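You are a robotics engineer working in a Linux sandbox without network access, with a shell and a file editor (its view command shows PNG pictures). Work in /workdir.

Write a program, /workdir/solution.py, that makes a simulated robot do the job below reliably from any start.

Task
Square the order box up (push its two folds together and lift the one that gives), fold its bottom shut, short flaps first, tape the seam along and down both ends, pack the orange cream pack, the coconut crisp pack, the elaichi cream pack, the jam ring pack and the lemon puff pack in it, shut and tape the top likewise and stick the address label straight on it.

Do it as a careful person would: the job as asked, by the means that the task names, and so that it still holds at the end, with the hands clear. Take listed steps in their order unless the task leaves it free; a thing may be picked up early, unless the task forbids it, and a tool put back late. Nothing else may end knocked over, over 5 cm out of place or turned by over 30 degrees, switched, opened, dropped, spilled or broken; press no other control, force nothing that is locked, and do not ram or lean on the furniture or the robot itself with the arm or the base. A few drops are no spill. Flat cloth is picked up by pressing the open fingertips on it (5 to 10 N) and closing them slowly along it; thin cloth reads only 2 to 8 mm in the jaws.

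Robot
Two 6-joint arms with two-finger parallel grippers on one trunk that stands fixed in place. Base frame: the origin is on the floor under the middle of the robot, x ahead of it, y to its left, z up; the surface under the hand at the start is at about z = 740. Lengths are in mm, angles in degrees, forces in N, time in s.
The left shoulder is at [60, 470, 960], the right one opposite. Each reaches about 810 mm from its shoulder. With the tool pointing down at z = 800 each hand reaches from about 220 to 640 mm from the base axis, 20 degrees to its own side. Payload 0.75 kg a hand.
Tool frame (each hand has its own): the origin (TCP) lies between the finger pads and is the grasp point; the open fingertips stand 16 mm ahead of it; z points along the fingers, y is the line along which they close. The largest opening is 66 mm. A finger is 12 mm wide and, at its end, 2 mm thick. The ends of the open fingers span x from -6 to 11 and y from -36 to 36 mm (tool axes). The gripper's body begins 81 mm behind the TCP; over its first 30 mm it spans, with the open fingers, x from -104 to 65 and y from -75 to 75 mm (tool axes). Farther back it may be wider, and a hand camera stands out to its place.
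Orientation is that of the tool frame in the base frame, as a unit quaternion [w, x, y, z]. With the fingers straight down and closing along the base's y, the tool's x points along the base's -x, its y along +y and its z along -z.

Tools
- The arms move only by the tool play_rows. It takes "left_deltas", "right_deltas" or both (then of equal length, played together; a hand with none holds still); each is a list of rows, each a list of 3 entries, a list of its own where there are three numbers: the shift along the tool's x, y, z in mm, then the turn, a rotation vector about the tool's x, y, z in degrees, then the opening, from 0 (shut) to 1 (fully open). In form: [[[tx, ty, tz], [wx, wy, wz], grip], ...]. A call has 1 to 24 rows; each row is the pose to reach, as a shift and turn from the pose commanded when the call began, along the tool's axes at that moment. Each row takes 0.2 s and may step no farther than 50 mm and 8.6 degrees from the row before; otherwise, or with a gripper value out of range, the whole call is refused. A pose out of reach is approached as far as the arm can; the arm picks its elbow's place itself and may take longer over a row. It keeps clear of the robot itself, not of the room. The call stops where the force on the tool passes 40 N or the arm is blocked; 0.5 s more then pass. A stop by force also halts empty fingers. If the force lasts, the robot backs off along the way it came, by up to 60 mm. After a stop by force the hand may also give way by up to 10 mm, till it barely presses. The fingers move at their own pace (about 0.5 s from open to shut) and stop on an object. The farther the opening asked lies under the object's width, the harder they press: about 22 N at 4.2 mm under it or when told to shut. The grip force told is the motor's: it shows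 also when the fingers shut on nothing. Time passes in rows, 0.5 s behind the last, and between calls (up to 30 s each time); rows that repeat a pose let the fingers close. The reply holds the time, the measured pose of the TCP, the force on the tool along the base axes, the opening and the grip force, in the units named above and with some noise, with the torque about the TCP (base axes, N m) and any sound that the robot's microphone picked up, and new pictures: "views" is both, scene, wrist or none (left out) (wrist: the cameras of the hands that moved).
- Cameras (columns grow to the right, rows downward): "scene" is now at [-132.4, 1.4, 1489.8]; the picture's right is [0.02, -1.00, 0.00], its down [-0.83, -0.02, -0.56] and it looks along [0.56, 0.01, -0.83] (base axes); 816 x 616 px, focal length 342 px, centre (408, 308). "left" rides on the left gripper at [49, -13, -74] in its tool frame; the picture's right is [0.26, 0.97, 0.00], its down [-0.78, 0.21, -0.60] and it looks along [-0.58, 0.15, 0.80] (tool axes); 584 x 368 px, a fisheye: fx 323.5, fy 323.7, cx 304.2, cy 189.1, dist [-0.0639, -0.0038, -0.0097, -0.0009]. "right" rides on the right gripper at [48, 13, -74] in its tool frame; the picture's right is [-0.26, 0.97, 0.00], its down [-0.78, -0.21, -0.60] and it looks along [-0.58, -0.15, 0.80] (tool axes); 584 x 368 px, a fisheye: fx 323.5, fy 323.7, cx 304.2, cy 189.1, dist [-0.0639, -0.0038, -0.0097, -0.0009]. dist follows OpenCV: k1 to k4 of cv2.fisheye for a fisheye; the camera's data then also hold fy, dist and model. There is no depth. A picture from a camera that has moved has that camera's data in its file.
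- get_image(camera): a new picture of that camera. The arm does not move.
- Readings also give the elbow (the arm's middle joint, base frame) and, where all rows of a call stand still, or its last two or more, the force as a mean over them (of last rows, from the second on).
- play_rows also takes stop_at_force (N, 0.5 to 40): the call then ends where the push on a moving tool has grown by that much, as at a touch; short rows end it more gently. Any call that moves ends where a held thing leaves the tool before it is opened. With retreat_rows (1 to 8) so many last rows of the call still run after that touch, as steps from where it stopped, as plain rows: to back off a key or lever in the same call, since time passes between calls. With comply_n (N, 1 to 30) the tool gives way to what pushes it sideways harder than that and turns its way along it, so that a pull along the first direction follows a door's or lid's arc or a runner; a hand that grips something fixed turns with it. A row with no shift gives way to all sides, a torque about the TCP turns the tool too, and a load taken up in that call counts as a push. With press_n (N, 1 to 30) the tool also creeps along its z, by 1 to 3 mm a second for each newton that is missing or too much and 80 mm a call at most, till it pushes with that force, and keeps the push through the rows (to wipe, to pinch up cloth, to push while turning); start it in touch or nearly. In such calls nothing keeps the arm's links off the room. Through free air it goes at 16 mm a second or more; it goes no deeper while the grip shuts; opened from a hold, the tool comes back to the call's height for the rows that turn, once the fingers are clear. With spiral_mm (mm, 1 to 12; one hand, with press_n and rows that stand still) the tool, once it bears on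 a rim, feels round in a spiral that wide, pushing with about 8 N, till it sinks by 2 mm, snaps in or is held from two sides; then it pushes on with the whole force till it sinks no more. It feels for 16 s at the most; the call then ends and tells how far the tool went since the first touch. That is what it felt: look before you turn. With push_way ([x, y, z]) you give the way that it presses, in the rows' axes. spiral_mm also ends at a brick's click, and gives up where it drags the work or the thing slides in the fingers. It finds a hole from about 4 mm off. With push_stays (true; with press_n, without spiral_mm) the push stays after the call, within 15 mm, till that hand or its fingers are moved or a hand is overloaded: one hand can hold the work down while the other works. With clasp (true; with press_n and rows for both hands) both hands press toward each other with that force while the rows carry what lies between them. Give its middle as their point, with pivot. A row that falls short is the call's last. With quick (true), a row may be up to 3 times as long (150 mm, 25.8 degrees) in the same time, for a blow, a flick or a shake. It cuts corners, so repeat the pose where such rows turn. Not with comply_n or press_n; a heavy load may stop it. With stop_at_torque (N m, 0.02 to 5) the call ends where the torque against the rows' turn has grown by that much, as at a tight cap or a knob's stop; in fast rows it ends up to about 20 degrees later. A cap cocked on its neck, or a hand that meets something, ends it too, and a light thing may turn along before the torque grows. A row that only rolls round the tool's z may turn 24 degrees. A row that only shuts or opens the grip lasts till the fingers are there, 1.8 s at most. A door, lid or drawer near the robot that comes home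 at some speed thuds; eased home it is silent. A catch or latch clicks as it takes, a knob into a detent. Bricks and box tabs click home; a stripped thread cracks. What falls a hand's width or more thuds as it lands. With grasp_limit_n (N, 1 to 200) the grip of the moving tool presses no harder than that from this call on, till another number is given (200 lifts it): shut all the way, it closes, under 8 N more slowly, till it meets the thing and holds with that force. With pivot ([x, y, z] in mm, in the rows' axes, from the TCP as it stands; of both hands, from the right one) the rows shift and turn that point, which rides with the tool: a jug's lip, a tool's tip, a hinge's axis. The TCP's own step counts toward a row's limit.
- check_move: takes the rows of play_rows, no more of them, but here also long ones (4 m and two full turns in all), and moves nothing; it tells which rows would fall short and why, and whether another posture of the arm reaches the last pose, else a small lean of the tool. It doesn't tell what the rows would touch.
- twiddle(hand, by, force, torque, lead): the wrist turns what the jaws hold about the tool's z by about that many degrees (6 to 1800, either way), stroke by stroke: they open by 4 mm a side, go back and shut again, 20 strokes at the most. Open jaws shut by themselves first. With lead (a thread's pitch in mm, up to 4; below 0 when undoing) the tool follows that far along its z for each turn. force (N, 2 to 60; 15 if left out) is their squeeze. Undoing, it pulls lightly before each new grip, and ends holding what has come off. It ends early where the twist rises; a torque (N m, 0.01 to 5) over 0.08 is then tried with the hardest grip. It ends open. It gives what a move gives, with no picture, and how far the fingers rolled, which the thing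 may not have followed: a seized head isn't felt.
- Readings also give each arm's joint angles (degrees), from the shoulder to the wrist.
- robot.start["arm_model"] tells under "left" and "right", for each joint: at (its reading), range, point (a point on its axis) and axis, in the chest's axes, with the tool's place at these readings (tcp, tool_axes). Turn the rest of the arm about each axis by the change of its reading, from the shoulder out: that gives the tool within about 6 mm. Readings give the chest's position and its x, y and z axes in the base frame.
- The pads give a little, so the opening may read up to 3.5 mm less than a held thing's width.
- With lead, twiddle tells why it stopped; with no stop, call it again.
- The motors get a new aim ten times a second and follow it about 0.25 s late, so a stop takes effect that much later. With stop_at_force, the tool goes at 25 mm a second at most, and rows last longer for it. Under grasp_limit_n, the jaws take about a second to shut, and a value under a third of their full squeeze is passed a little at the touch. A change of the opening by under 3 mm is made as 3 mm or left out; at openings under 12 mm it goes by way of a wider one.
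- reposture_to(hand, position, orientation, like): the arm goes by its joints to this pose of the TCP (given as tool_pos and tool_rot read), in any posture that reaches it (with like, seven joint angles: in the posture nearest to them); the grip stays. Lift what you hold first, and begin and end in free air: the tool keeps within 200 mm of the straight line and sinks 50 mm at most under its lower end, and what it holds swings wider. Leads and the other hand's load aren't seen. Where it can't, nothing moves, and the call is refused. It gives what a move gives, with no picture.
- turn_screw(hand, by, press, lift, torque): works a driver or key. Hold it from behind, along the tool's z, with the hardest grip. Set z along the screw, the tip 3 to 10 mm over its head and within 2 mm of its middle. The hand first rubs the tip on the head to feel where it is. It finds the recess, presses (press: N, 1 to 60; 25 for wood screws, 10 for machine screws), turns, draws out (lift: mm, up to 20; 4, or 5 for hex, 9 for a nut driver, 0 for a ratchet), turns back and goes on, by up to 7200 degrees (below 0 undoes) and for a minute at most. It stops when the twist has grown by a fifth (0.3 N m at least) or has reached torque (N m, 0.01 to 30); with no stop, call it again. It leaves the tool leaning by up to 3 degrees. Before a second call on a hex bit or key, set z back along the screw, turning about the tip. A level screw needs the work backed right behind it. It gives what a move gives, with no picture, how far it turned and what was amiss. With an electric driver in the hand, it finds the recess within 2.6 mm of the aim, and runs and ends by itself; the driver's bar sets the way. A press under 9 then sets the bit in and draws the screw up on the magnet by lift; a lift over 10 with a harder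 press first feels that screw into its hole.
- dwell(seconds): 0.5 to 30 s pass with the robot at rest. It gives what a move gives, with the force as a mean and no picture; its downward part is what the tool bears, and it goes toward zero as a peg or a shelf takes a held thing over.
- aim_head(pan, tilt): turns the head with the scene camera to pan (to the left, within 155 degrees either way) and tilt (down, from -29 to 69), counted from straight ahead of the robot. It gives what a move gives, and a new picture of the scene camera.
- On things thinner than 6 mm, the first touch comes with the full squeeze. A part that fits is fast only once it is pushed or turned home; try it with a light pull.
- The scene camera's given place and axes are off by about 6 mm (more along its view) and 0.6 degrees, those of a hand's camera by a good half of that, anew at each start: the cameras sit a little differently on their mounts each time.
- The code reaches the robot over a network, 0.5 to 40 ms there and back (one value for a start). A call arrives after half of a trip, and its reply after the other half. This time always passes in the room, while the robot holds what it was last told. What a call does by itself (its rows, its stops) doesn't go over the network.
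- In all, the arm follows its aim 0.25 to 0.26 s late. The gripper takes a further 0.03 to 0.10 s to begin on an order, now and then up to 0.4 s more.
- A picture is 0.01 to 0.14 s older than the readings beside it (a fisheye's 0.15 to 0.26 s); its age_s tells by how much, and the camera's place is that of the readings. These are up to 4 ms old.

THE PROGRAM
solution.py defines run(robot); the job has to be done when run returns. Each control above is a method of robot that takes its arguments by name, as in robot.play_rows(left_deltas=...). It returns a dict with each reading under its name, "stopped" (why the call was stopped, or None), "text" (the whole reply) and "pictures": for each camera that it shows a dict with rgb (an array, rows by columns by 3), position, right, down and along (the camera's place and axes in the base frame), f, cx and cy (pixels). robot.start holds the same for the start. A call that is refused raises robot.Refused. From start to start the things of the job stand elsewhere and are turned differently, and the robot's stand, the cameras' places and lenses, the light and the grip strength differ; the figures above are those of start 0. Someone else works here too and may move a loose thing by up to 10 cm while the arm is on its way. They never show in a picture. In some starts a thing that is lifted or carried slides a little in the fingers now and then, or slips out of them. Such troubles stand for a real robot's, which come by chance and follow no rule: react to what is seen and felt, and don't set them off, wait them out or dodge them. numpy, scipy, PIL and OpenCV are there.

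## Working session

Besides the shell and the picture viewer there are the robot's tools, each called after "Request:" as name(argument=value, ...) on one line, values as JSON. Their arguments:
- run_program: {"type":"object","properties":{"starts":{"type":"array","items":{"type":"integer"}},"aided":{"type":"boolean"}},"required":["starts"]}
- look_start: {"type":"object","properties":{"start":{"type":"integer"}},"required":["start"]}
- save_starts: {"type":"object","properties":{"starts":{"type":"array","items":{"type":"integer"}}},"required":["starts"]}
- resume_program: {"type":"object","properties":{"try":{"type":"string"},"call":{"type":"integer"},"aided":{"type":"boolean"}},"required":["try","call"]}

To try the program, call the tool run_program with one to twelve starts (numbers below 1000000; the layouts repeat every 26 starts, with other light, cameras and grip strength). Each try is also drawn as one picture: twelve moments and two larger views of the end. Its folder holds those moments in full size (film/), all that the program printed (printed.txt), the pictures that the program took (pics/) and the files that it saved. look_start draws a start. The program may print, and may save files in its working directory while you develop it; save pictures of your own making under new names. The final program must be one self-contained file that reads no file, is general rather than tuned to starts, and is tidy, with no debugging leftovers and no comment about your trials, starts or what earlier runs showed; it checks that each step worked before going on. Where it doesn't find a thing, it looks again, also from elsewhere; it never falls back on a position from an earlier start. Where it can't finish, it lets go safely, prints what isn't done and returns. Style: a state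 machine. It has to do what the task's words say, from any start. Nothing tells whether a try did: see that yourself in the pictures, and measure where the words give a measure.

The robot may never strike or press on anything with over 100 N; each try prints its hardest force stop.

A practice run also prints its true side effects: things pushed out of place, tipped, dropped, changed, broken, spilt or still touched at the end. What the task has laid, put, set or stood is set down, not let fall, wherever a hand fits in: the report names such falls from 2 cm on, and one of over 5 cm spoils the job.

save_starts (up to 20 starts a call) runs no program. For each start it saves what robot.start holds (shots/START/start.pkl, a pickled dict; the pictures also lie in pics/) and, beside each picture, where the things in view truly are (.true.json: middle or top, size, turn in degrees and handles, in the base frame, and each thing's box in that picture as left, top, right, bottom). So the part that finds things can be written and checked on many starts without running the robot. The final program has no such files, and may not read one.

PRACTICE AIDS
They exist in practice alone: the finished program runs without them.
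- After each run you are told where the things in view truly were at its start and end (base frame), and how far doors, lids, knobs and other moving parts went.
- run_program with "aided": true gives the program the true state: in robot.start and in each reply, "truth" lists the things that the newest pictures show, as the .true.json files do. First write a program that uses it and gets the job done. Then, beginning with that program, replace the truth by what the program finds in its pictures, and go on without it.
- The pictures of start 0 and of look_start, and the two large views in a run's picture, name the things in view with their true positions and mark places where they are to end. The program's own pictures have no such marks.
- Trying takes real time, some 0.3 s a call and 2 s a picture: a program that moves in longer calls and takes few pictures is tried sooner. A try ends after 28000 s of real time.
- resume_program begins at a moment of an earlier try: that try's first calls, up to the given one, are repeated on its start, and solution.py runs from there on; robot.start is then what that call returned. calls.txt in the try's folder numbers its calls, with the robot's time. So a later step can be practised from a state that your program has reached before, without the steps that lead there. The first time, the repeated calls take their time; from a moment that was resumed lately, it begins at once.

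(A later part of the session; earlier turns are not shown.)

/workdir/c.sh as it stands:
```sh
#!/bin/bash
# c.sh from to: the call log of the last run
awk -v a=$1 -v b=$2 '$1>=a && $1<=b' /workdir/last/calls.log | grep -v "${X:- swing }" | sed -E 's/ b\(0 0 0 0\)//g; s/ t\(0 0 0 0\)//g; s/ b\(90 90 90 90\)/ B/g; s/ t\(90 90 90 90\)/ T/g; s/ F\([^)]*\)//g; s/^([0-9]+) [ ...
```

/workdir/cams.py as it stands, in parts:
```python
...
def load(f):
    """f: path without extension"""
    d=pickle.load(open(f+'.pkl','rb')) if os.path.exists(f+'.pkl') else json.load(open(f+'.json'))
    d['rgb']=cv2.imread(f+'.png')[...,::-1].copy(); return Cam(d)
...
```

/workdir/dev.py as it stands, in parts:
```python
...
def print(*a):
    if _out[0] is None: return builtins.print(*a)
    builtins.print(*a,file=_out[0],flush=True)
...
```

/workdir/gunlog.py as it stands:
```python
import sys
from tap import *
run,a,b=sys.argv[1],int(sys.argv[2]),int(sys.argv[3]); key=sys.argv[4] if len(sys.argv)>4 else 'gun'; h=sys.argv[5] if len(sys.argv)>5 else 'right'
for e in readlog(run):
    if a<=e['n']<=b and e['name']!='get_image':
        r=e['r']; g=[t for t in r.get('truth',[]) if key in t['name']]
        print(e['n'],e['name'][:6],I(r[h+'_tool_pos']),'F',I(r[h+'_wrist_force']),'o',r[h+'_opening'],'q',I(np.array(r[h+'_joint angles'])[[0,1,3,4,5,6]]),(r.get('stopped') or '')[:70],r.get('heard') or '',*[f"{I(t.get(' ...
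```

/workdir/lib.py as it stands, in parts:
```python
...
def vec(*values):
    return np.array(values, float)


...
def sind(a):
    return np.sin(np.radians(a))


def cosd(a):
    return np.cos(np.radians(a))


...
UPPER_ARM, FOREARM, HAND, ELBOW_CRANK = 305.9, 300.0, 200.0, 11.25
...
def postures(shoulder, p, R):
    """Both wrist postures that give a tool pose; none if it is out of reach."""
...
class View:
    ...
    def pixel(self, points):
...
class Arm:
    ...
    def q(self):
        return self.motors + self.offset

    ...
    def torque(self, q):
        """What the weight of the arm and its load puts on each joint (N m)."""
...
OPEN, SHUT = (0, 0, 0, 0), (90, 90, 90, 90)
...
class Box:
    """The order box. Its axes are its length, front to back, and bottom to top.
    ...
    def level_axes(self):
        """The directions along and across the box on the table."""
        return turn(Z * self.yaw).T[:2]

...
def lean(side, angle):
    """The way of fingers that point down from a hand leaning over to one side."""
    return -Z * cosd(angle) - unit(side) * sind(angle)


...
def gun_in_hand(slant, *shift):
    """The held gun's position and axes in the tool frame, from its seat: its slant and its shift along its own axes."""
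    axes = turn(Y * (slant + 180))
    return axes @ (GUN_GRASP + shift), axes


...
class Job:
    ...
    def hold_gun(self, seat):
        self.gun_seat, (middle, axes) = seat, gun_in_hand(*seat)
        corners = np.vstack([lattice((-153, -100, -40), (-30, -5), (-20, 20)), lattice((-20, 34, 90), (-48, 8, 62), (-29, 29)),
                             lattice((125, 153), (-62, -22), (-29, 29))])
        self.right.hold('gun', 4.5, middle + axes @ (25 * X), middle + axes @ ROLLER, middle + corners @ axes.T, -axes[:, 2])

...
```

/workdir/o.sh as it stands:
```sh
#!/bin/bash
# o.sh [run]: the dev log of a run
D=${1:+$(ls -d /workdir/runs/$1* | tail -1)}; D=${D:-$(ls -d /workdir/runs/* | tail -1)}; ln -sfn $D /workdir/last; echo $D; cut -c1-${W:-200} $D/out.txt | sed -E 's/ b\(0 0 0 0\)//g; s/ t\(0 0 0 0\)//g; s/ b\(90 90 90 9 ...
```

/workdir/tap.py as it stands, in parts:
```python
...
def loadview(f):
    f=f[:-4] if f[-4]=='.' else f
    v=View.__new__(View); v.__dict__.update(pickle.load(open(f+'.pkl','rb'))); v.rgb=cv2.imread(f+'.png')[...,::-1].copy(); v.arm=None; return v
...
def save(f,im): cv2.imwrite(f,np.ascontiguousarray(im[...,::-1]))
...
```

Request:
run_program(starts=[0,2,19,1,4,5], aided=true)

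```text
start 0: the program ran to its end; ended at 496 s after 311 calls; force stops 1, the hardest at 40 N; side effects: order box back bottom is still touched; order box front bottom is still touched; order gun is still touched; picture: runs/085_start0/film.png
truly, at the start (base frame, mm): order box middle [471.0, 92.0, 742.0], turned -98.0 degrees; orange cream pack middle [373.0, 400.0, 766.0], turned -94.0 degrees; order box inside top [425.0, 98.0, 833.0], turned -98.0 degrees; coconut crisp pack middle [437.0, 400.0, 766.0], turned -97.0 degrees; elaichi cream pack middle [500.0, 389.0, 766.0], turned -93.0 degrees; jam ring pack middle [565.0, 389.0, 766.0], turned -96.0 degrees; lemon puff pack middle [628.0, 378.0, 766.0], turned -94.0 degrees; address label middle [687.0, -190.0, 815.0], turned -90.0 degrees; order box back bottom flap middle [350.0, -74.0, 752.0], turned to 0.0 degrees (shut 90.0, open 0.0); order box back wall middle [448.0, -87.0, 752.0], turned to 178.0 degrees (shut 90.0, open 0.0); order box front bottom flap middle [373.0, 105.0, 742.0], turned to 0.0 degrees (shut 90.0, open 0.0); order box left bottom flap middle [383.0, 144.0, 749.0], turned to 0.0 degrees (shut 90.0, open 0.0); order box left wall middle [477.0, 131.0, 749.0], turned to 2.0 degrees (shut 90.0, open 0.0); order box back top flap middle [546.0, -100.0, 752.0], turned to 0.0 degrees (shut 90.0, open 0.0); order tray middle [501.0, 392.0, 746.0], turned -95.0 degrees; order box front top flap middle [569.0, 79.0, 742.0], turned to 0.0 degrees (shut 90.0, open 0.0)
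truly, at the end (base frame, mm): order box middle [338.0, -182.0, 884.0], turned -36.0 degrees; orange cream pack middle [373.0, 400.0, 766.0], turned -94.0 degrees; order box inside top [392.0, -108.0, 931.0], turned -36.0 degrees; coconut crisp pack middle [437.0, 400.0, 766.0], turned -97.0 degrees; elaichi cream pack middle [500.0, 389.0, 766.0], turned -93.0 degrees; jam ring pack middle [565.0, 389.0, 766.0], turned -96.0 degrees; lemon puff pack middle [628.0, 378.0, 766.0], turned -94.0 degrees; address label middle [687.0, -190.0, 815.0], turned -90.0 degrees; order box left bottom flap middle [320.0, -54.0, 933.0], turned to 90.0 degrees (shut 90.0, open 0.0); red tape gun middle [515.0, -503.0, 904.0], turned -126.0 degrees; order box left wall middle [282.0, -29.0, 884.0], turned to 92.0 degrees (shut 90.0, open 0.0); order box back bottom flap middle [414.0, -67.0, 937.0], turned to 90.3 degrees (shut 90.0, open 0.0); order box front bottom flap middle [365.0, -145.0, 937.0], turned to 90.3 degrees (shut 90.0, open 0.0); order box back wall middle [440.0, -30.0, 884.0], turned to 88.0 degrees (shut 90.0, open 0.0); order box left top flap middle [282.0, -29.0, 789.0], turned to -0.0 degrees (shut 90.0, open 0.0); order box back top flap middle [441.0, -29.0, 785.0], turned to -1.5 degrees (shut 90.0, open 0.0)
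truly, parts that move: order box back bottom flap turns from 90 (shut) to 0 (open) degrees: 0 at the start, 0 to 90.3 on the way, 90.3 at the end; order box back wall turns from 90 (shut) to 0 (open) degrees: 178 at the start, 45 to 178 on the way, 88 at the end; order box front bottom flap turns from 90 (shut) to 0 (open) degrees: 0 at the start, 0 to 90.3 on the way, 90.3 at the end; order box left bottom flap turns from 90 (shut) to 0 (open) degrees: 0 at the start, -4.2 to 145.3 on the way, 90 at the end; order box left wall turns from 90 (shut) to 0 (open) degrees: 2 at the start, 2 to 135 on the way, 92 at the end; order box back top flap turns from 90 (shut) to 0 (open) degrees: 0 at the start, -1.5 to 1.9 on the way, -1.5 at the end; order box front top flap turns from 90 (shut) to 0 (open) degrees: 0 at the start, -0.9 to 2.1 on the way, 2.1 at the end; order box left top flap turns from 90 (shut) to 0 (open) degrees: 0 at the start, 0 to 0 on the way, -0 at the end
park_gun: stopped in row 1 (right hand): the force on the tool passed its limit at 40 N (the readings are from after the stop); the commanded pose is now the measured one
tape_seam: the right arm cannot reach [ 643. -270. 1137.]
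tape_seam: the right arm cannot reach [ 643. -270. 1137.]
tape_seam: the right arm cannot reach [ 643. -270. 1137.]
tape_seam: the right arm cannot reach [ 643. -270. 1137.]
tape_seam: the right arm cannot reach [ 643. -270. 1137.]

start 2: the program ran to its end; ended at 1286 s after 902 calls; force stops 0; side effects: none; picture: runs/085_start2/film.png
truly, at the start (base frame, mm): order box middle [467.0, 104.0, 742.0], turned -82.0 degrees; orange cream pack middle [367.0, 371.0, 766.0], turned -84.0 degrees; order box inside top [420.0, 97.0, 833.0], turned -82.0 degrees; coconut crisp pack middle [431.0, 382.0, 766.0], turned -87.0 degrees; elaichi cream pack middle [495.0, 381.0, 766.0], turned -83.0 degrees; jam ring pack middle [558.0, 393.0, 766.0], turned -86.0 degrees; lemon puff pack middle [622.0, 392.0, 766.0], turned -84.0 degrees; address label middle [700.0, -188.0, 815.0], turned -91.0 degrees; order box back bottom flap middle [394.0, -88.0, 752.0], turned to 0.0 degrees (shut 90.0, open 0.0); order box front bottom flap middle [369.0, 90.0, 742.0], turned to 0.0 degrees (shut 90.0, open 0.0); order box left bottom flap middle [367.0, 130.0, 749.0], turned to 0.0 degrees (shut 90.0, open 0.0); order box back wall middle [492.0, -74.0, 752.0], turned to 178.0 degrees (shut 90.0, open 0.0); order box left wall middle [461.0, 143.0, 749.0], turned to 2.0 degrees (shut 90.0, open 0.0); order tray middle [495.0, 384.0, 746.0], turned -85.0 degrees; order box back top flap middle [590.0, -60.0, 752.0], turned to 0.0 degrees (shut 90.0, open 0.0); order box front top flap middle [564.0, 118.0, 742.0], turned to 0.0 degrees (shut 90.0, open 0.0)
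truly, at the end (base frame, mm): order box middle [342.0, -182.0, 884.0], turned -36.0 degrees; orange cream pack middle [367.0, 371.0, 766.0], turned -84.0 degrees; order box inside top [396.0, -108.0, 931.0], turned -36.0 degrees; coconut crisp pack middle [431.0, 382.0, 766.0], turned -87.0 degrees; elaichi cream pack middle [495.0, 381.0, 766.0], turned -83.0 degrees; jam ring pack middle [558.0, 393.0, 766.0], turned -86.0 degrees; lemon puff pack middle [622.0, 392.0, 766.0], turned -84.0 degrees; address label middle [700.0, -188.0, 815.0], turned -91.0 degrees; order box front bottom flap middle [369.0, -145.0, 937.0], turned to 89.8 degrees (shut 90.0, open 0.0); order tray middle [495.0, 384.0, 746.0], turned -85.0 degrees
truly, parts that move: order box back bottom flap turns from 90 (shut) to 0 (open) degrees: 0 at the start, 0 to 90.3 on the way, 90 at the end; order box front bottom flap turns from 90 (shut) to 0 (open) degrees: 0 at the start, 0 to 90.3 on the way, 89.8 at the end; order box left bottom flap turns from 90 (shut) to 0 (open) degrees: 0 at the start, -4.2 to 144.8 on the way, 89.7 at the end; order box back wall turns from 90 (shut) to 0 (open) degrees: 178 at the start, 45.5 to 178 on the way, 88.1 at the end; order box left wall turns from 90 (shut) to 0 (open) degrees: 2 at the start, 2 to 134.5 on the way, 91.9 at the end; order box back top flap turns from 90 (shut) to 0 (open) degrees: 0 at the start, -0.6 to 1.5 on the way, 1 at the end; order box front top flap turns from 90 (shut) to 0 (open) degrees: 0 at the start, -0.3 to 1.8 on the way, 0.1 at the end; order box left top flap turns from 90 (shut) to 0 (open) degrees: 0 at the start, 0 to 0 on the way, -0 at the end
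Tape is missing: down last end
check_tape: the right arm was stopped on its way
Tape is missing: down last end
Tape is missing: down last end
Tape is missing: down last end
Tape is missing: down last end
Not done: tape its bottom, pack the orange cream pack, pack the coconut crisp pack, pack the elaichi cream pack, pack the jam ring pack, pack the lemon puff pack, shut its top, tape its top, stick the label on, put the tape gun back

start 19: the program ran to its end; ended at 411 s after 249 calls; force stops 0; side effects: none; picture: runs/085_start19/film.png
truly, at the start (base frame, mm): orange cream pack middle [304.0, 422.0, 766.0], turned -86.0 degrees; order box inside top [365.0, 172.0, 833.0], turned -97.0 degrees; coconut crisp pack middle [367.0, 432.0, 766.0], turned -89.0 degrees; elaichi cream pack middle [431.0, 430.0, 766.0], turned -85.0 degrees; jam ring pack middle [495.0, 439.0, 766.0], turned -88.0 degrees; lemon puff pack middle [559.0, 437.0, 766.0], turned -86.0 degrees; address label middle [674.0, -142.0, 815.0], turned -89.0 degrees; order box back bottom flap middle [290.0, 0.0, 752.0], turned to 0.0 degrees (shut 90.0, open 0.0); order box back wall middle [388.0, -13.0, 752.0], turned to 178.0 degrees (shut 90.0, open 0.0); order box front bottom flap middle [313.0, 178.0, 742.0], turned to 0.0 degrees (shut 90.0, open 0.0); order box left bottom flap middle [322.0, 218.0, 749.0], turned to 0.0 degrees (shut 90.0, open 0.0); order box back top flap middle [486.0, -25.0, 752.0], turned to 0.0 degrees (shut 90.0, open 0.0); order box left wall middle [417.0, 206.0, 749.0], turned to 2.0 degrees (shut 90.0, open 0.0); order box front top flap middle [510.0, 153.0, 742.0], turned to 0.0 degrees (shut 90.0, open 0.0); order box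 left top flap middle [511.0, 193.0, 749.0], turned to 0.0 degrees (shut 90.0, open 0.0); red tape gun middle [428.0, -232.0, 769.0], turned 24.0 degrees
truly, at the end (base frame, mm): order box middle [403.0, 87.0, 742.0], turned -89.0 degrees; orange cream pack middle [304.0, 422.0, 766.0], turned -86.0 degrees; order box inside top [356.0, 86.0, 833.0], turned -89.0 degrees; coconut crisp pack middle [367.0, 432.0, 766.0], turned -89.0 degrees; elaichi cream pack middle [431.0, 430.0, 766.0], turned -85.0 degrees; jam ring pack middle [495.0, 439.0, 766.0], turned -88.0 degrees; lemon puff pack middle [559.0, 437.0, 766.0], turned -86.0 degrees; address label middle [674.0, -142.0, 815.0], turned -89.0 degrees; order tray middle [431.0, 433.0, 746.0], turned -87.0 degrees
truly, parts that move: order box back bottom flap turns from 90 (shut) to 0 (open) degrees: 0 at the start, 0 to 0 on the way, 0 at the end; order box back wall turns from 90 (shut) to 0 (open) degrees: 178 at the start, 76.7 to 178 on the way, 151 at the end; order box front bottom flap turns from 90 (shut) to 0 (open) degrees: 0 at the start, 0 to 0.5 on the way, 0.5 at the end; order box left bottom flap turns from 90 (shut) to 0 (open) degrees: 0 at the start, 0 to 0.2 on the way, 0.2 at the end; order box back top flap turns from 90 (shut) to 0 (open) degrees: 0 at the start, 0 to 0 on the way, 0 at the end; order box left wall turns from 90 (shut) to 0 (open) degrees: 2 at the start, 2 to 103.3 on the way, 29 at the end; order box front top flap turns from 90 (shut) to 0 (open) degrees: 0 at the start, -0.1 to 0.1 on the way, -0.1 at the end; order box left top flap turns from 90 (shut) to 0 (open) degrees: 0 at the start, 0 to 0.2 on the way, 0.2 at the end
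square_up: the box is not to be seen
square_up: the right arm has no posture for [ 430. -237.  844.]
square_up: the right arm has no posture for [ 428. -231.  874.]
square_up: the right arm has no posture for [ 427. -231.  874.]
square_up: the right arm has no posture for [ 427. -231.  874.]
square_up: the right arm has no posture for [ 426. -232.  874.]
Not done: square the box up, shut its bottom, tape its bottom, pack the orange cream pack, pack the coconut crisp pack, pack the elaichi cream pack, pack the jam ring pack, pack the lemon puff pack, shut its top, tape its top, stick the label on, put the tape gun back

start 1: the program ran to its end; ended at 1660 s after 1126 calls; force stops 0; side effects: none; picture: runs/085_start1/film.png
truly, at the start (base frame, mm): order box middle [421.0, 104.0, 742.0], turned -84.0 degrees; orange cream pack middle [313.0, 355.0, 766.0], turned -84.0 degrees; order box inside top [374.0, 99.0, 833.0], turned -84.0 degrees; coconut crisp pack middle [376.0, 367.0, 766.0], turned -87.0 degrees; elaichi cream pack middle [440.0, 367.0, 766.0], turned -83.0 degrees; jam ring pack middle [503.0, 379.0, 766.0], turned -86.0 degrees; lemon puff pack middle [568.0, 379.0, 766.0], turned -84.0 degrees; address label middle [637.0, -190.0, 815.0], turned -90.0 degrees; order box back bottom flap middle [340.0, -85.0, 752.0], turned to 0.0 degrees (shut 90.0, open 0.0); order box back wall middle [438.0, -75.0, 752.0], turned to 178.0 degrees (shut 90.0, open 0.0); order box front bottom flap middle [322.0, 94.0, 742.0], turned to 0.0 degrees (shut 90.0, open 0.0); order box left bottom flap middle [322.0, 135.0, 749.0], turned to 0.0 degrees (shut 90.0, open 0.0); order box left wall middle [417.0, 144.0, 749.0], turned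 to 2.0 degrees (shut 90.0, open 0.0); order tray middle [440.0, 370.0, 746.0], turned -85.0 degrees; order box back top flap middle [537.0, -65.0, 752.0], turned to 0.0 degrees (shut 90.0, open 0.0); order box front top flap middle [519.0, 114.0, 742.0], turned to 0.0 degrees (shut 90.0, open 0.0)
truly, at the end (base frame, mm): order box middle [504.0, 45.0, 795.0], turned -87.0 degrees; lemon puff pack middle [419.0, 58.0, 809.0], turned 4.0 degrees; address label middle [457.0, 41.0, 850.0], turned 2.0 degrees; red tape gun middle [425.0, -326.0, 769.0], turned -10.0 degrees; order tray middle [440.0, 370.0, 746.0], turned -85.0 degrees
truly, parts that move: order box back bottom flap turns from 90 (shut) to 0 (open) degrees: 0 at the start, 0 to 90.3 on the way, 90 at the end; order box back wall turns from 90 (shut) to 0 (open) degrees: 178 at the start, 45.7 to 178 on the way, 88.5 at the end; order box front bottom flap turns from 90 (shut) to 0 (open) degrees: 0 at the start, 0 to 90.3 on the way, 90 at the end; order box left bottom flap turns from 90 (shut) to 0 (open) degrees: 0 at the start, -5 to 144.8 on the way, 89.8 at the end; order box left wall turns from 90 (shut) to 0 (open) degrees: 2 at the start, 2 to 134.3 on the way, 91.5 at the end; order box back top flap turns from 90 (shut) to 0 (open) degrees: 0 at the start, -1.4 to 90.3 on the way, 89.8 at the end; order box front top flap turns from 90 (shut) to 0 (open) degrees: 0 at the start, 0 to 90.3 on the way, 90.1 at the end; order box left top flap turns from 90 (shut) to 0 (open) degrees: 0 at the start, -5.5 to 144.8 on the way, 89.9 at the end
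shut_flaps: the long flaps have not gone down
tape_seam: the tape has not caught on the flaps
Tape is missing: up first end
The box is packed, taped and labelled.

start 4: the program ran to its end; ended at 255 s after 272 calls; force stops 0; side effects: none; picture: runs/085_start4/film.png
truly, at the start (base frame, mm): order box middle [454.0, 129.0, 742.0], turned -93.0 degrees; orange cream pack middle [364.0, 377.0, 766.0], turned -88.0 degrees; order box inside top [407.0, 131.0, 833.0], turned -93.0 degrees; coconut crisp pack middle [428.0, 385.0, 766.0], turned -91.0 degrees; elaichi cream pack middle [492.0, 381.0, 766.0], turned -87.0 degrees; jam ring pack middle [556.0, 388.0, 766.0], turned -90.0 degrees; lemon puff pack middle [620.0, 384.0, 766.0], turned -88.0 degrees; address label middle [687.0, -190.0, 815.0], turned -90.0 degrees; order box back bottom flap middle [346.0, -46.0, 752.0], turned to 0.0 degrees (shut 90.0, open 0.0); order box front bottom flap middle [355.0, 134.0, 742.0], turned to 0.0 degrees (shut 90.0, open 0.0); order box left bottom flap middle [361.0, 173.0, 749.0], turned to 0.0 degrees (shut 90.0, open 0.0); order box back wall middle [445.0, -51.0, 752.0], turned to 178.0 degrees (shut 90.0, open 0.0); order box left wall middle [456.0, 169.0, 749.0], turned to 2.0 degrees (shut 90.0, open 0.0); order tray middle [492.0, 384.0, 746.0], turned -89.0 degrees; order box back top flap middle [543.0, -56.0, 752.0], turned to 0.0 degrees (shut 90.0, open 0.0); order box front top flap middle [553.0, 124.0, 742.0], turned to 0.0 degrees (shut 90.0, open 0.0)
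truly, at the end (base frame, mm): order box middle [454.0, 129.0, 742.0], turned -93.0 degrees; orange cream pack middle [364.0, 377.0, 766.0], turned -88.0 degrees; order box inside top [407.0, 131.0, 833.0], turned -93.0 degrees; coconut crisp pack middle [428.0, 385.0, 766.0], turned -91.0 degrees; elaichi cream pack middle [492.0, 381.0, 766.0], turned -87.0 degrees; jam ring pack middle [556.0, 388.0, 766.0], turned -90.0 degrees; lemon puff pack middle [620.0, 384.0, 766.0], turned -88.0 degrees; address label middle [687.0, -190.0, 815.0], turned -90.0 degrees; order tray middle [492.0, 384.0, 746.0], turned -89.0 degrees
truly, parts that move: order box back bottom flap turns from 90 (shut) to 0 (open) degrees: 0 at the start, 0 to 0 on the way, 0 at the end; order box front bottom flap turns from 90 (shut) to 0 (open) degrees: 0 at the start, 0 to 0 on the way, 0 at the end; order box left bottom flap turns from 90 (shut) to 0 (open) degrees: 0 at the start, 0 to 0 on the way, 0 at the end; order box back wall turns from 90 (shut) to 0 (open) degrees: 178 at the start, 178 to 178 on the way, 178 at the end; order box left wall turns from 90 (shut) to 0 (open) degrees: 2 at the start, 2 to 2 on the way, 2 at the end; order box back top flap turns from 90 (shut) to 0 (open) degrees: 0 at the start, 0 to 0 on the way, 0 at the end; order box front top flap turns from 90 (shut) to 0 (open) degrees: 0 at the start, 0 to 0 on the way, 0 at the end; order box left top flap turns from 90 (shut) to 0 (open) degrees: 0 at the start, 0 to 0 on the way, 0 at the end
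park_gun: the tape gun has slipped
park_gun: the tape gun has slipped
park_gun: the tape gun has slipped
park_gun: the tape gun has slipped
park_gun: the tape gun has slipped
park_gun: the tape gun has slipped
Not done: square the box up, shut its bottom, tape its bottom, pack the orange cream pack, pack the coconut crisp pack, pack the elaichi cream pack, pack the jam ring pack, pack the lemon puff pack, shut its top, tape its top, stick the label on, put the tape gun back

start 5: the program ran to its end; ended at 353 s after 226 calls; force stops 0; side effects: none; picture: runs/085_start5/film.png
truly, at the start (base frame, mm): order box middle [420.0, 103.0, 742.0], turned -90.0 degrees; orange cream pack middle [312.0, 358.0, 766.0], turned -85.0 degrees; order box inside top [373.0, 103.0, 833.0], turned -90.0 degrees; coconut crisp pack middle [375.0, 368.0, 766.0], turned -88.0 degrees; elaichi cream pack middle [439.0, 366.0, 766.0], turned -84.0 degrees; jam ring pack middle [503.0, 376.0, 766.0], turned -87.0 degrees; lemon puff pack middle [567.0, 375.0, 766.0], turned -85.0 degrees; address label middle [637.0, -190.0, 815.0], turned -90.0 degrees; order box back bottom flap middle [322.0, -78.0, 752.0], turned to 0.0 degrees (shut 90.0, open 0.0); order box back wall middle [421.0, -77.0, 752.0], turned to 178.0 degrees (shut 90.0, open 0.0); order box front bottom flap middle [321.0, 102.0, 742.0], turned to 0.0 degrees (shut 90.0, open 0.0); order box left bottom flap middle [325.0, 142.0, 749.0], turned to 0.0 degrees (shut 90.0, open 0.0); order box left wall middle [420.0, 143.0, 749.0], turned to 2.0 degrees (shut 90.0, open 0.0); order box back top flap middle [520.0, -76.0, 752.0], turned to 0.0 degrees (shut 90.0, open 0.0); order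 box front top flap middle [519.0, 104.0, 742.0], turned to 0.0 degrees (shut 90.0, open 0.0); order tray middle [439.0, 369.0, 746.0], turned -86.0 degrees
truly, at the end (base frame, mm): order box middle [415.0, 83.0, 742.0], turned -92.0 degrees; orange cream pack middle [312.0, 358.0, 766.0], turned -85.0 degrees; order box inside top [367.0, 85.0, 833.0], turned -92.0 degrees; coconut crisp pack middle [375.0, 368.0, 766.0], turned -88.0 degrees; elaichi cream pack middle [439.0, 366.0, 766.0], turned -84.0 degrees; jam ring pack middle [503.0, 376.0, 766.0], turned -87.0 degrees; lemon puff pack middle [567.0, 375.0, 766.0], turned -85.0 degrees; address label middle [637.0, -190.0, 815.0], turned -90.0 degrees; order tray middle [439.0, 369.0, 746.0], turned -86.0 degrees
truly, parts that move: order box back bottom flap turns from 90 (shut) to 0 (open) degrees: 0 at the start, 0 to 0.1 on the way, 0.1 at the end; order box back wall turns from 90 (shut) to 0 (open) degrees: 178 at the start, 76.7 to 178 on the way, 143.3 at the end; order box front bottom flap turns from 90 (shut) to 0 (open) degrees: 0 at the start, 0 to 0.3 on the way, 0.3 at the end; order box left bottom flap turns from 90 (shut) to 0 (open) degrees: 0 at the start, 0 to 0.1 on the way, 0.1 at the end; order box left wall turns from 90 (shut) to 0 (open) degrees: 2 at the start, 2 to 103.3 on the way, 36.7 at the end; order box back top flap turns from 90 (shut) to 0 (open) degrees: 0 at the start, 0 to 0.1 on the way, 0.1 at the end; order box front top flap turns from 90 (shut) to 0 (open) degrees: 0 at the start, 0 to 0.1 on the way, 0 at the end; order box left top flap turns from 90 (shut) to 0 (open) degrees: 0 at the start, 0 to 0.1 on the way, 0.1 at the end
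square_up: the box has not stayed open
square_up: the right arm has no posture for [ 401. -226.  900.]
square_up: the right arm has no posture for [ 401. -226.  900.]
square_up: the right arm has no posture for [ 401. -226.  900.]
square_up: the right arm has no posture for [ 401. -226.  900.]
square_up: the right arm has no posture for [ 401. -226.  900.]
Not done: square the box up, shut its bottom, tape its bottom, pack the orange cream pack, pack the coconut crisp pack, pack the elaichi cream pack, pack the jam ring pack, pack the lemon puff pack, shut its top, tape its top, stick the label on, put the tape gun back
```

```bash
cd /workdir && for s in 0 4; do echo "#### $s"; grep -vE "see_pack|fit (white|red|green|yellow|orange) " runs/085_start$s/out.txt | cut -c1-180 | head -$((s==0?42:14)) | tail -n +2; done; grep -h see_gun_in_hand runs/085_start{1,2,5,19}/out.txt | cut -c1-100 | head -24
```

```text
#### 0
    61 see_box [474.3 92.7 yaw83.3 r90 s2 b(0 0 0 0) t(0 0 0 0)] c0.21 T
    63 see_gun (484 -330 768) -6.5 T(474 -331 769) yaw-7.0 tilt0
== 73 park_gun try0 t=75 real=61 
    75 see_gun (485 -330 768) -6.8 T(474 -331 769) yaw-7.0 tilt0
      81 fit tape (484 -328 768) -7 share 0.40 off (-1 3 0)
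  !! at park_gun:1581/take_gun:1458/grip:390/go:384/move:365/_play:379
  !! 88 park_gun: stopped in row 1 (right hand): the force on the tool passed its limit at 40 N (the readings are from after the stop); the commanded pose is now the measured one
== 94 park_gun try1 t=99 real=73 
    96 see_gun (485 -332 768) -5.0 T?
      102 fit tape (484 -330 768) -5 share 0.39 off (-1 3 0)
    112 see_gun_in_hand seat[35.   0.   0.   0.4] T(34 -10 -3 -2)tw-0 (-464 -203 58) TR(-464 -202 61) box(471 91 83)
    131 see_gun (583 -473 768) 23.8 T?
== 131 square_up try0 t=134 real=96 
    133 see_box [474.3 92.7 yaw83.3 r90 s2 b(0 0 0 0) t(0 0 0 0)] c0.21 T
    133 see_shear [474.3 92.7 yaw83.3 r90 s2 b(0 0 0 0) t(0 0 0 0)]
    147 see_box [416.8 -30.8 yaw88.4 r90 s2 b(0 0 0 0) t(0 0 0 0)] c0.16 T[412.6 -30.5 yaw88.0 r90 s2 b(0 0 0 0) t(0 0 0 0)] tilt0
    170 see_box [416.4 -30.5 yaw90.4 r90 s100 b(0 0 0 0) t(0 0 0 0)] c0.18 T[411.2 -26.6 yaw89.7 r90 s97 b(0 0 0 0) t(0 0 0 0)] tilt0
    170 see_shear [416.2 -28.2 yaw90.5 r90 s99 b(0 0 0 0) t(0 0 0 0)]
    191 see_box [416.9 -28.7 yaw90.4 r90 s90 b(0 0 0 0) t(0 0 0 0)] c0.20 T
    191 see_shear [416.9 -28.7 yaw90.4 r90 s90 b(0 0 0 0) t(0 0 0 0)]
== 191 stand_bottom_up try0 t=268 real=218 
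    193 see_box [417.1 -28.2 yaw90.5 r90 s90 b(0 0 0 0) t(0 0 0 0)] c0.20 T
    214 see_box [389.4 -32.0 yaw90.3 r180 s90 b(0 0 0 0) t(0 0 0 0)] c0.19 T[385.8 -30.8 yaw89.9 r180 s90 b(0 0 0 0) t(0 0 0 0)]
== 214 present_box try0 t=319 real=258 [385.8 -30.8 yaw89.9 r180 s90 b(0 0 0 0) t(0 0 0 0)]
    216 see_box [389.1 -31.8 yaw90.3 r180 s90 b(0 0 0 0) t(0 0 0 0)] c0.19 T[385.8 -30.8 yaw89.9 r180 s90 b(0 0 0 0) t(0 0 0 0)]
    234 see_box [380.0 -114.7 yaw136.1 r180 s90 b(0 0 0 0) t(0 0 0 0)] c0.16 T[378.6 -115.0 yaw135.2 r180 s91 b(1 -1 0 0) t(0 0 0 0)]
== 234 shut_flaps try0 t=350 real=284 [378.6 -115.0 yaw135.2 r180 s91 b(1 -1 0 0) t(0 0 0 0)]
    236 see_box [380.0 -114.7 yaw136.1 r180 s90 b(0 0 0 0) t(0 0 0 0)] c0.16 T[378.6 -115.0 yaw135.2 r180 s91 b(1 -1 0 0) t(0 0 0 0)]
    236 see_flaps [379.5 -114.9 yaw136.0 r180 s90 b(3 0 -3 0) t(0 0 0 0)] T[378.6 -115.0 yaw135.2 r180 s91 b(1 -1 0 0) t(0 0 0 0)]
    260 see_box [381.1 -113.3 yaw135.6 r180 s90 b(0 88 0 88) t(0 0 0 0)] c0.22 T[378.1 -112.7 yaw134.9 r180 s90 b(1 88 0 88) t(0 0 0 0)]
    260 see_flaps [381.1 -113.3 yaw135.6 r180 s90 b(0 90 0 84) t(0 0 0 0)] T[378.1 -112.7 yaw134.9 r180 s90 b(1 90 0 88) t(0 0 0 0)]
    281 see_box [393.5 -105.3 yaw144.7 r180 s90 b(90 90 90 90) t(0 0 0 0)] c0.17 T[392.7 -106.8 yaw144.2 r180 s92 b(90 90 90 90) t(2 0 -1 0)]
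== 281 tape_seam try0 t=464 real=363 [392.7 -106.8 yaw144.2 r180 s92 b(90 90 90 90) t(2 0 -1 0)]
    283 see_box [393.8 -104.8 yaw144.7 r180 s90 b(90 90 90 90) t(0 0 0 0)] c0.17 T[392.7 -106.9 yaw144.2 r180 s92 b(90 90 90 90) t(2 0 -1 0)]
    285 see_gun (584 -472 768) 23.2 T?
      291 fit tape (584 -468 768) 25 share 0.39 off (2 4 0)
    301 see_gun_in_hand seat[39.5  0.   0.   0. ] T(34 -8 -1 -4)tw-0 (-476 95 -148) TR(-474 97 -134) box(392 -107 144)
    303 see_box [393.6 -105.3 yaw144.6 r180 s90 b(90 90 90 90) t(0 0 0 0)] c0.16 T[392.3 -107.3 yaw144.4 r180 s92 b(90 90 90 90) t(0 0 -1 0)]
  !! at tape_seam:1782/turn_gun:1526/solve:233
  !! 309 tape_seam: the right arm cannot reach [ 643. -270. 1137.]
== 309 tape_seam try1 t=495 real=389 [391.8 -107.9 yaw144.2 r180 s92 b(90 90 90 90) t(0 0 -2 0)]
#### 4
    61 see_box [451.4 138.8 yaw88.0 r90 s2 b(0 0 0 0) t(0 0 0 0)] c0.20 T
    63 see_gun (478 -261 768) -17.0 T?
== 73 park_gun try0 t=76 real=63 
    75 see_gun (478 -261 768) -17.0 T?
      81 fit tape (472 -261 768) -19 share 0.36 off (-6 -2 0)
  !! at park_gun:1581/take_gun:1466/see_gun_in_hand:1485
  !! 91 park_gun: the tape gun has slipped
== 93 park_gun try1 t=94 real=75 [454.0 128.7 yaw87.1 r90 s2 b(0 0 0 0) t(0 0 0 0)] tilt0
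    108 see_gun (480 -260 768) -15.0 T?
      114 fit tape (473 -259 768) -16 share 0.35 off (-7 -1 0)
  !! at park_gun:1581/take_gun:1466/see_gun_in_hand:1485
  !! 124 park_gun: the tape gun has slipped
== 126 park_gun try2 t=123 real=94 [454.0 128.7 yaw87.1 r90 s2 b(0 0 0 0) t(0 0 0 0)] tilt0
    93 see_gun_in_hand seat[35.   0.   0.  -0.5] T(35 -4 0 0)tw-0 (-510 -88 56) TR(-512 -87 58) box(
    283 see_gun_in_hand seat[39.   0.   0.  -0.4] T(34 -5 0 -1)tw-0 (-482 74 -146) TR(-479 75 -130) 
    296 see_gun_in_hand seat[32.8  0.   0.   0. ] T(33 -4 2 0)tw-0 (-171 21 33) TR(-173 18 37) box(3
    714 see_gun_in_hand seat[38.8  0.   0.  -1. ] T(34 -4 0 -1)tw1 (-510 38 -53) TR(-504 49 -37) box
    726 see_gun_in_hand seat[32.5  0.   0.  -0.8] T(34 -3 2 0)tw0 (-172 21 35) TR(-172 22 37) box(37
    800 see_gun_in_hand seat[39.8  0.   0.  -1.9] T(35 -4 0 -1)tw1 (-508 35 -58) TR(-501 43 -42) box
    812 see_gun_in_hand seat[33.   0.   0.  -0.8] T(34 -3 1 0)tw0 (-172 25 35) TR(-173 25 37) box(37
    945 see_gun_in_hand seat[38.   0.   0.  -0.5] T(34 -4 0 -1)tw-1 (-506 35 -50) TR(-503 46 -36) bo
    957 see_gun_in_hand seat[33.   0.   0.   0.2] T(33 -3 2 0)tw-1 (-171 18 34) TR(-169 21 37) box(3
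    1106 see_gun_in_hand seat[38.5  0.   0.  -1.2] T(34 -3 0 -2)tw-0 (-526 -299 -57) TR(-510 -298 -4
    92 see_gun_in_hand seat[35.2  0.   0.  -5.1] T(33 -1 2 2)tw-0 (-512 -56 50) TR(-511 -54 62) box(
    279 see_gun_in_hand seat[37.8  0.   0.   0.1] T(35 0 1 3)tw-1 (-474 77 -142) TR(-474 82 -129) bo
    291 see_gun_in_hand seat[33.   0.   0.  -3.6] T(34 -4 -1 -3)tw-1 (-171 12 34) TR(-163 12 40) box
    414 see_gun_in_hand seat[38.   0.   0.   0.2] T(33 4 1 3)tw-0 (-486 82 -139) TR(-485 80 -122) bo
    426 see_gun_in_hand seat[32.8  0.   0.  -3.8] T(34 -1 -1 -2)tw-1 (-171 14 33) TR(-165 13 34) box
    513 see_gun_in_hand seat[37.  0.  0.  1.] T(34 -1 0 4)tw-1 (-437 53 -135) TR(-437 57 -122) box(3
    526 see_gun_in_hand seat[33.2  0.   0.  -4.6] T(35 -2 -1 -4)tw-0 (-170 7 33) TR(-166 7 35) box(3
    619 see_gun_in_hand seat[38.5  0.   0.  -0.6] T(34 3 2 3)tw-1 (-486 75 -144) TR(-485 77 -127) bo
    632 see_gun_in_hand seat[32.8  0.   0.  -3.6] T(34 -3 -1 -3)tw-0 (-171 17 34) TR(-165 17 37) box
    725 see_gun_in_hand seat[38.8  0.   0.  -0.2] T(34 2 1 2)tw-0 (-486 74 -140) TR(-483 76 -123) bo
    738 see_gun_in_hand seat[32.8  0.   0.  -3.5] T(34 -2 -1 -3)tw-0 (-171 17 32) TR(-166 19 34) box
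    831 see_gun_in_hand seat[38.2  0.   0.  -0.4] T(34 0 1 2)tw-1 (-483 67 -139) TR(-481 71 -123) bo
    844 see_gun_in_hand seat[33.   0.   0.  -3.2] T(34 -5 -1 -3)tw-0 (-170 15 32) TR(-166 15 37) box
    92 see_gun_in_hand seat[37.  0.  0. -5.] T(35 -5 -1 0)tw1 (-415 -149 45) TR(-412 -149 57) box(42
```

```bash
cd /workdir && cat > tmp/r1.py <<'E'
import sys; sys.path.insert(0,'/workdir')
from tap import *
job=pickle.load(open('runs/085_start0/snap/281.pkl','rb'))[0]; a=job.right
def info(key):
    spot,height,slope,*m=key; along,across=job.box.level_axes
    ahead,aside=lean(along,slope),-along*cosd(slope)+Z*sind(slope)
    R=np.column_stack([ahead,aside,np.cross(ahead,aside)])@gun_in_hand(*job.gun_seat)[1].T
    p=job.box.lid+along*spot+Z*(height+2)-R@a.contact; d=np.linalg.norm(p-HAND*R[:,2]-a.shoulder); q=postures(a.shoulder,p,R)
    return f'{d:.0f}'+(f'/p{abs(q[0][4]):.0f}/t{a.torque(q[0])[1]:.1f}' if q else '')
for roll in (180,0):
  for site in ((393,-105,144.6),(380,-113,143),(370,-120,140)):
    job.box=Box(*site,roll,**({'bottom':SHUT} if roll else dict(bottom=SHUT,top=SHUT)))
    for sl in (33,40):
        job.hold_gun(vec(sl,0,0,0))
        print(roll,site,sl,*[info(k) for k in ((-165,50,-15),(-172,34,-15),(-172,34,-8),(-172,-42,-15),(-116,12,-10),(-60,36,-10),(-62,12,24),(128,12,48),(172,24,60),(208,70,45))])
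E
python tmp/r1.py; ./o.sh 085_start0 >/dev/null; X=zzz ./c.sh 82 89 | sed -E 's/^([0-9]+) [^ ]* /\1 /' | cut -c1-150; python gunlog.py 085_start0 82 89 | cut -c1-200
```

```text
180 (393, -105, 144.6) 33 569/p69/t9.6 565/p68/t9.7 550/p62/t9.3 528/p58/t9.7 512/p54/t8.6 500/p51/t8.0 439/p28/t7.0 484/p63/t8.2 524/p75/t9.3 557/p75/t9.1
180 (393, -105, 144.6) 40 591/p80/t9.9 586/p78/t10.0 572/p71/t9.5 549/p66/t9.9 534/p62/t8.9 523/p60/t8.2 461/p39/t7.2 508/p71/t8.5 548/p82/t9.6 581/p85/t9.5
180 (380, -113, 143) 33 550/p67/t9.1 546/p65/t9.2 532/p60/t8.8 508/p57/t9.2 494/p52/t8.1 484/p49/t7.5 429/p29/t6.6 486/p66/t8.2 529/p77/t9.4 562/p78/t9.2
180 (380, -113, 143) 40 573/p76/t9.4 568/p74/t9.4 554/p68/t9.0 529/p63/t9.4 516/p60/t8.4 507/p58/t7.8 451/p40/t6.8 511/p73/t8.5 554/p85/t9.7 586/p88/t9.6
180 (370, -120, 140) 33 529/p63/t8.5 523/p62/t8.6 511/p57/t8.2 483/p54/t8.6 474/p49/t7.6 467/p47/t7.0 421/p31/t6.4 497/p70/t8.4 544/p81/t9.6 574/p82/t9.5
180 (370, -120, 140) 40 551/p72/t8.7 546/p70/t8.8 533/p65/t8.4 505/p60/t8.8 496/p57/t7.8 490/p55/t7.3 445/p42/t6.6 521/p77/t8.7 568/p89/t9.9 599/p93/t9.9
0 (393, -105, 144.6) 33 525/p58/t9.6 523/p57/t9.7 505/p51/t9.3 497/p51/t9.8 468/p44/t8.7 450/p40/t8.0 387/p13/t7.1 450/p59/t8.4 499/p72/t9.4 516/p68/t9.2
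0 (393, -105, 144.6) 40 546/p65/t9.8 543/p64/t9.9 525/p57/t9.5 515/p55/t10.0 488/p50/t8.9 472/p47/t8.2 408/p24/t7.2 473/p65/t8.7 523/p78/t9.7 540/p76/t9.4
0 (380, -113, 143) 33 505/p56/t9.1 502/p55/t9.2 485/p49/t8.8 475/p49/t9.3 448/p42/t8.2 432/p38/t7.6 375/p15/t6.8 453/p62/t8.4 505/p74/t9.5 521/p71/t9.2
0 (380, -113, 143) 40 526/p63/t9.3 523/p61/t9.4 505/p55/t9.0 494/p53/t9.5 469/p48/t8.4 454/p45/t7.8 397/p25/t6.9 476/p68/t8.6 529/p80/t9.8 545/p79/t9.5
0 (370, -120, 140) 33 481/p53/t8.5 478/p52/t8.6 462/p46/t8.2 449/p47/t8.8 426/p39/t7.7 413/p35/t7.1 367/p19/t6.5 464/p65/t8.6 520/p77/t9.7 535/p75/t9.4
0 (370, -120, 140) 40 502/p59/t8.7 499/p58/t8.8 483/p52/t8.4 468/p50/t8.9 447/p45/t7.9 435/p42/t7.3 389/p28/t6.6 488/p71/t8.8 544/p84/t10.0 559/p82/t9.7
82 swing R(429 -339 782) q(28 21 131 -79 17 109)  
83 swing R(428 -339 764) q(28 24 131 -90 17 122)  
84 swing R(428 -338 761) q(28 25 131 -93 17 124)  
85 swing R(429 -338 761) q(28 25 130 -94 17 125)  
86 swing R(429 -338 761) q(28 25 130 -94 17 125)  
88 swing R(431 -339 761) q(28 25 130 -94 17 125)  
88 R(431 -339 761) lag(1 1 1) push(-2 -1 1) o38   [471.2 91.5 yaw82.6 r90 s2] tilt0
89 L(256 511 1103) lag(0 1 4) push(3 -1 -8) o66   [471.2 91.5 yaw82.6 r90 s2] tilt0
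82 repost (426 -337 781) F (-2 -1 2) o 49.9 q (28 21 131 -81 17 108)   (474 -331 769) y-7 t0
83 repost (425 -336 762) F (-2 0 2) o 49.9 q (29 24 131 -93 17 120)   (474 -331 769) y-7 t0
84 repost (425 -336 760) F (-4 -1 5) o 50.2 q (29 25 131 -95 17 122)   (474 -331 769) y-7 t0
85 repost (426 -335 760) F (-12 -4 15) o 50.8 q (29 25 131 -96 17 124)   (474 -331 769) y-7 t0
86 repost (426 -335 760) F (-11 -3 14) o 50.6 q (29 25 131 -96 17 124)   (474 -331 769) y-7 t0
87 play_r (426 -337 760) F (0 0 1) o 38.3 q (28 25 131 -96 17 123) stopped in row 1 (right hand): the force on the tool passed its limit   (474 -334 769) y-5 t0
88 repost (427 -336 760) F (0 0 1) o 38.3 q (28 25 131 -97 17 124)   (474 -334 769) y-5 t0
89 play_r (427 -336 760) F (0 0 1) o 38.3 q (28 25 131 -97 17 124)   (474 -334 769) y-5 t0
```

```bash
cd /workdir && grep -E "see_roller|roll_tape|!!|see_box" runs/085_start2/out.txt | sed -E 's/R\([^)]*\) lag/lag/; s/ F\([^)]*\) o[0-9]+//; s/ b\(.*//' | cut -c1-150 | sed -n '11,44p'; ./o.sh 085_start2 >/dev/null; ./c.sh 340 352 | sed -E 's/^([0-9]+) [^ ]* /\1 /' | cut -c1-150; ls runs/085_start2/p | sed -n '36,48p' | tr '\n' ' '
```

```text
    238 see_box [377.3 -117.2 yaw136.6 r180 s90
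    259 see_box [390.0 -109.4 yaw144.0 r180 s90
    261 see_box [390.1 -109.2 yaw144.0 r180 s90
    281 see_box [389.9 -109.2 yaw144.0 r180 s90
    289 roll_tape (-172, 34, -15) rips 0  lag(-1 1 -3) push(0 0 1) TR(-164 10 40) box(394 -110 144)
    299 roll_tape (-152, 34, -10) rips 3  lag(2 -2 1) push(-1 0 0) TR(-169 -14 32) box(392 -111 144)
    300 roll_tape (-116, 34, -10) rips 0  lag(-1 -3 -5) push(1 1 2) TR(-129 -12 26) box(392 -111 144)
    302 see_roller seat[34.8  0.   0.  -3.6] aside 12 T(38 1 0 -1)tw5 (-129 -6 31) TR(-130 -13 25) box(392 -111 144)
    313 roll_tape (np.float64(-48.0), 36, -10) rips 2  lag(1 -2 1) push(0 1 -1) TR(-25 9 49) box(393 -110 144)
    314 roll_tape (-50, 36, -10) rips 0  lag(0 0 0) push(-1 -1 1) TR(-27 8 47) box(393 -110 144)
    323 roll_tape (-55, 34, 24) rips 0  lag(-5 2 -5) push(-1 -1 3) TR(-24 10 28) box(394 -110 144)
    325 see_roller seat[31.8  0.   0.  -3.6] aside -18 T(34 -1 0 -2)tw-6 (-31 12 31) TR(-23 12 28) box(394 -110 144)
    337 roll_tape (124, 34, 50) rips 5  lag(-5 2 -6) push(-1 0 3) TR(139 2 25) box(394 -110 144)
    338 roll_tape (124, 36, 50) rips 0  lag(-5 2 -7) push(-1 0 3) TR(139 2 26) box(394 -110 144)
    339 roll_tape (172, 24, 60) rips 0  lag(-1 3 -2) push(-1 -3 1) TR(187 0 14) box(394 -110 144)
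    344 roll_tape (180, 0, 58) rips 2 SNAP lag(-5 1 -7) push(0 0 3) TR(207 8 -25) box(394 -110 144)
    346 roll_tape (208, 70, 45) rips 0 SNAP lag(-7 3 -5) push(0 -1 2) TR(244 7 51) box(394 -110 144)
    378 see_box [388.9 -109.9 yaw144.4 r180 s90
  !! 387 Tape is missing: down last end
    389 see_box [389.1 -109.9 yaw144.3 r180 s90
    416 see_box [389.9 -109.4 yaw144.0 r180 s90
    424 roll_tape (-172, 34, -15) rips 0  lag(-1 1 -4) push(0 -1 1) TR(-165 12 34) box(394 -110 144)
    427 roll_tape (-116, 34, -10) rips 0  lag(-1 0 -3) push(-1 0 1) TR(-109 -1 35) box(394 -110 144)
    429 see_roller seat[33.   0.   0.  -3.8] aside 0 T(34 -1 -1 -3)tw-0 (-115 0 33) TR(-109 -1 35) box(394 -110 144)
    430 roll_tape (-50, 36, -10) rips 0  lag(0 -2 -5) push(0 -1 2) TR(-44 2 34) box(394 -110 144)
    439 roll_tape (-55, 34, 24) rips 0  lag(-4 2 -5) push(-2 -2 4) TR(-44 6 30) box(394 -109 144)
    441 see_roller seat[31.6  0.   0.  -3.8] aside 0 T(33 -1 -1 -2)tw-1 (-52 6 31) TR(-44 6 30) box(394 -109 144)
    443 roll_tape (124, 36, 50) rips 0  lag(-1 3 -1) push(-2 -3 1) TR(137 -2 30) box(394 -109 144)
    444 roll_tape (172, 24, 60) rips 0  lag(-1 3 -3) push(-1 -3 1) TR(183 -1 16) box(394 -109 144)
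    449 roll_tape (180, 0, 58) rips 2  lag(-6 2 -8) push(0 -1 3) TR(208 4 -26) box(394 -109 144)
    451 roll_tape (208, 70, 45) rips 0 SNAP lag(-7 1 -5) push(0 0 3) TR(240 7 51) box(394 -109 144)
  !! at check_tape:1799/put_gun_aside:1516/put_gun:1499/turn_gun:1526/travel:639/swing:332
  !! 467 check_tape: the right arm was stopped on its way
    476 see_box [389.2 -109.3 yaw144.4 r180 s90
340 R(127 88 1030) lag(0 -1 -6) push(-1 -1 2) o22   TR(177 1 -34) box(394 -110 144)
341 R(154 82 1026) lag(13 -8 1) push(2 -5 1) o22  {'heard': 'snap, rip'} TR(152 -2 -39) box(394 -110 144)
342 R(153 83 1004) lag(13 -7 2) push(2 -5 1) o22  {'heard': 'rip'} TR(151 -4 -58) box(394 -110 144)
343 R(128 89 1025) lag(-5 2 -8) push(0 0 3) o22   TR(203 5 -65) box(394 -110 144)
344 R(127 88 1070) lag(-5 1 -7) push(0 0 3) o22   TR(207 8 -25) box(394 -110 144)
345 R(123 92 1125) lag(-6 5 -6) push(0 -2 2) o22  {'heard': 'snap'} TR(240 6 11) box(394 -110 144)
346 R(130 86 1171) lag(-7 3 -5) push(0 -1 2) o22   TR(244 7 51) box(394 -110 144)
347 L(377 2 1008) lag(1 1 -1) push(0 -1 1) o7   TR(242 5 53) box(394 -110 144)
051_right.png 054_right.pkl 054_right.png 057_scene.pkl 057_scene.png 059_scene.pkl 059_scene.png 061_scene.pkl 061_scene.png 063_scene.pkl 063_scene.png 065_scene.pkl 065_scene.png 
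```

```bash
cd /workdir && cat > tmp/v1.py <<'E'
import sys; sys.path.insert(0,'/workdir')
from tap import *
ims=[]
for f in ('085_start2/p/378','085_start2/p/476','085_start2/p/339','082_start3/p/361'):
    import glob
    run,_,n=f.split('/'); fs=sorted(glob.glob(f'runs/{run}/p/*_scene.pkl'),key=lambda x:int(x.split('/')[-1].split('_')[0])); g=min(fs,key=lambda x:abs(int(x.split('/')[-1].split('_')[0])-int(n))); print(g)
    v=loadview(g); b=v.box; u=v.pixel(b.lid+b.level_axes[0]*100-Z*20).astype(int); ims.append(np.clip(cv2.resize(v.rgb[u[1]-50:u[1]+50,u[0]-50:u[0]+50],None,fx=3.4,fy=3.4,interpolation=cv2.INTER_CUBIC)*1.3,0,255).astype(np.uint8))
save('tmp/m.png',np.hstack(ims))
E
python tmp/v1.py; grep -h "roll_tape (172\|roll_tape (180" runs/085_start1/out.txt | sed -E 's/R\([^)]*\) lag/lag/; s/ F\([^)]*\) o[0-9]+//' | cut -c1-120;  X=zzz ./c.sh 463 468 | sed -E 's/^([0-9]+) [^ ]* /\1 /' | cut -c1-190; python gunlog.py 085_start2 465 468 | cut -c1-220
```

```text
runs/085_start2/p/378_scene.pkl
runs/085_start2/p/476_scene.pkl
runs/085_start2/p/325_scene.pkl
runs/082_start3/p/367_scene.pkl
    340 roll_tape (172, 24, 60) rips 0  lag(-1 3 -3) push(-1 -2 1) TR(173 -5 31) box(390 -109 142)
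    345 roll_tape (180, 0, 58) rips 2  lag(-6 2 -8) push(0 -1 2) TR(202 1 -18) box(391 -108 142)
    870 roll_tape (172, 24, 60) rips 0  lag(-6 0 -10) push(0 1 3) TR(176 1 23) box(371 -119 142)
    875 roll_tape (180, 0, 58) rips 2  lag(-6 0 -8) push(1 1 2) TR(197 8 -13) box(371 -119 142)
    983 roll_tape (172, 24, 60) rips 0  lag(-2 3 -4) push(-1 -2 1) TR(171 -2 30) box(371 -118 142)
463 swing R(582 -343 1020) q(5 24 70 25 71 132)  
464 swing R(528 -452 922) q(2 25 81 0 74 128)  
465 swing R(531 -452 926) q(2 25 80 0 74 78)  
466 swing R(527 -450 922) q(2 25 81 0 74 27)  
467 swing R(533 -449 932) q(3 25 80 0 74 -22) stopped (right hand): the held thing left the tool; the commanded pose is now the measured {'stopped (right hand)': 'the held thing left the too
468 L(255 519 1097) lag(-2 0 -1) push(3 2 2) o20   TR(-446 59 -194) box(394 -109 144)
465 repost (533 -450 928) F (0 0 -5) o 21.5 q (2 25 81 2 73 79)   (559 -500 908) y-81 t32
466 repost (529 -448 925) F (2 0 -6) o 21.5 q (2 25 81 2 73 29)   (584 -461 904) y-30 t33
467 repost (535 -447 935) F (-2 0 -1) o 0.0 q (2 24 80 2 73 -20) stopped (right hand): the held thing left the tool; the commanded pose  (597 -501 769) y55 t0
468 play_r (536 -447 935) F (2 0 1) o 0.0 q (2 24 80 2 73 -20)   (597 -501 769) y55 t0
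```

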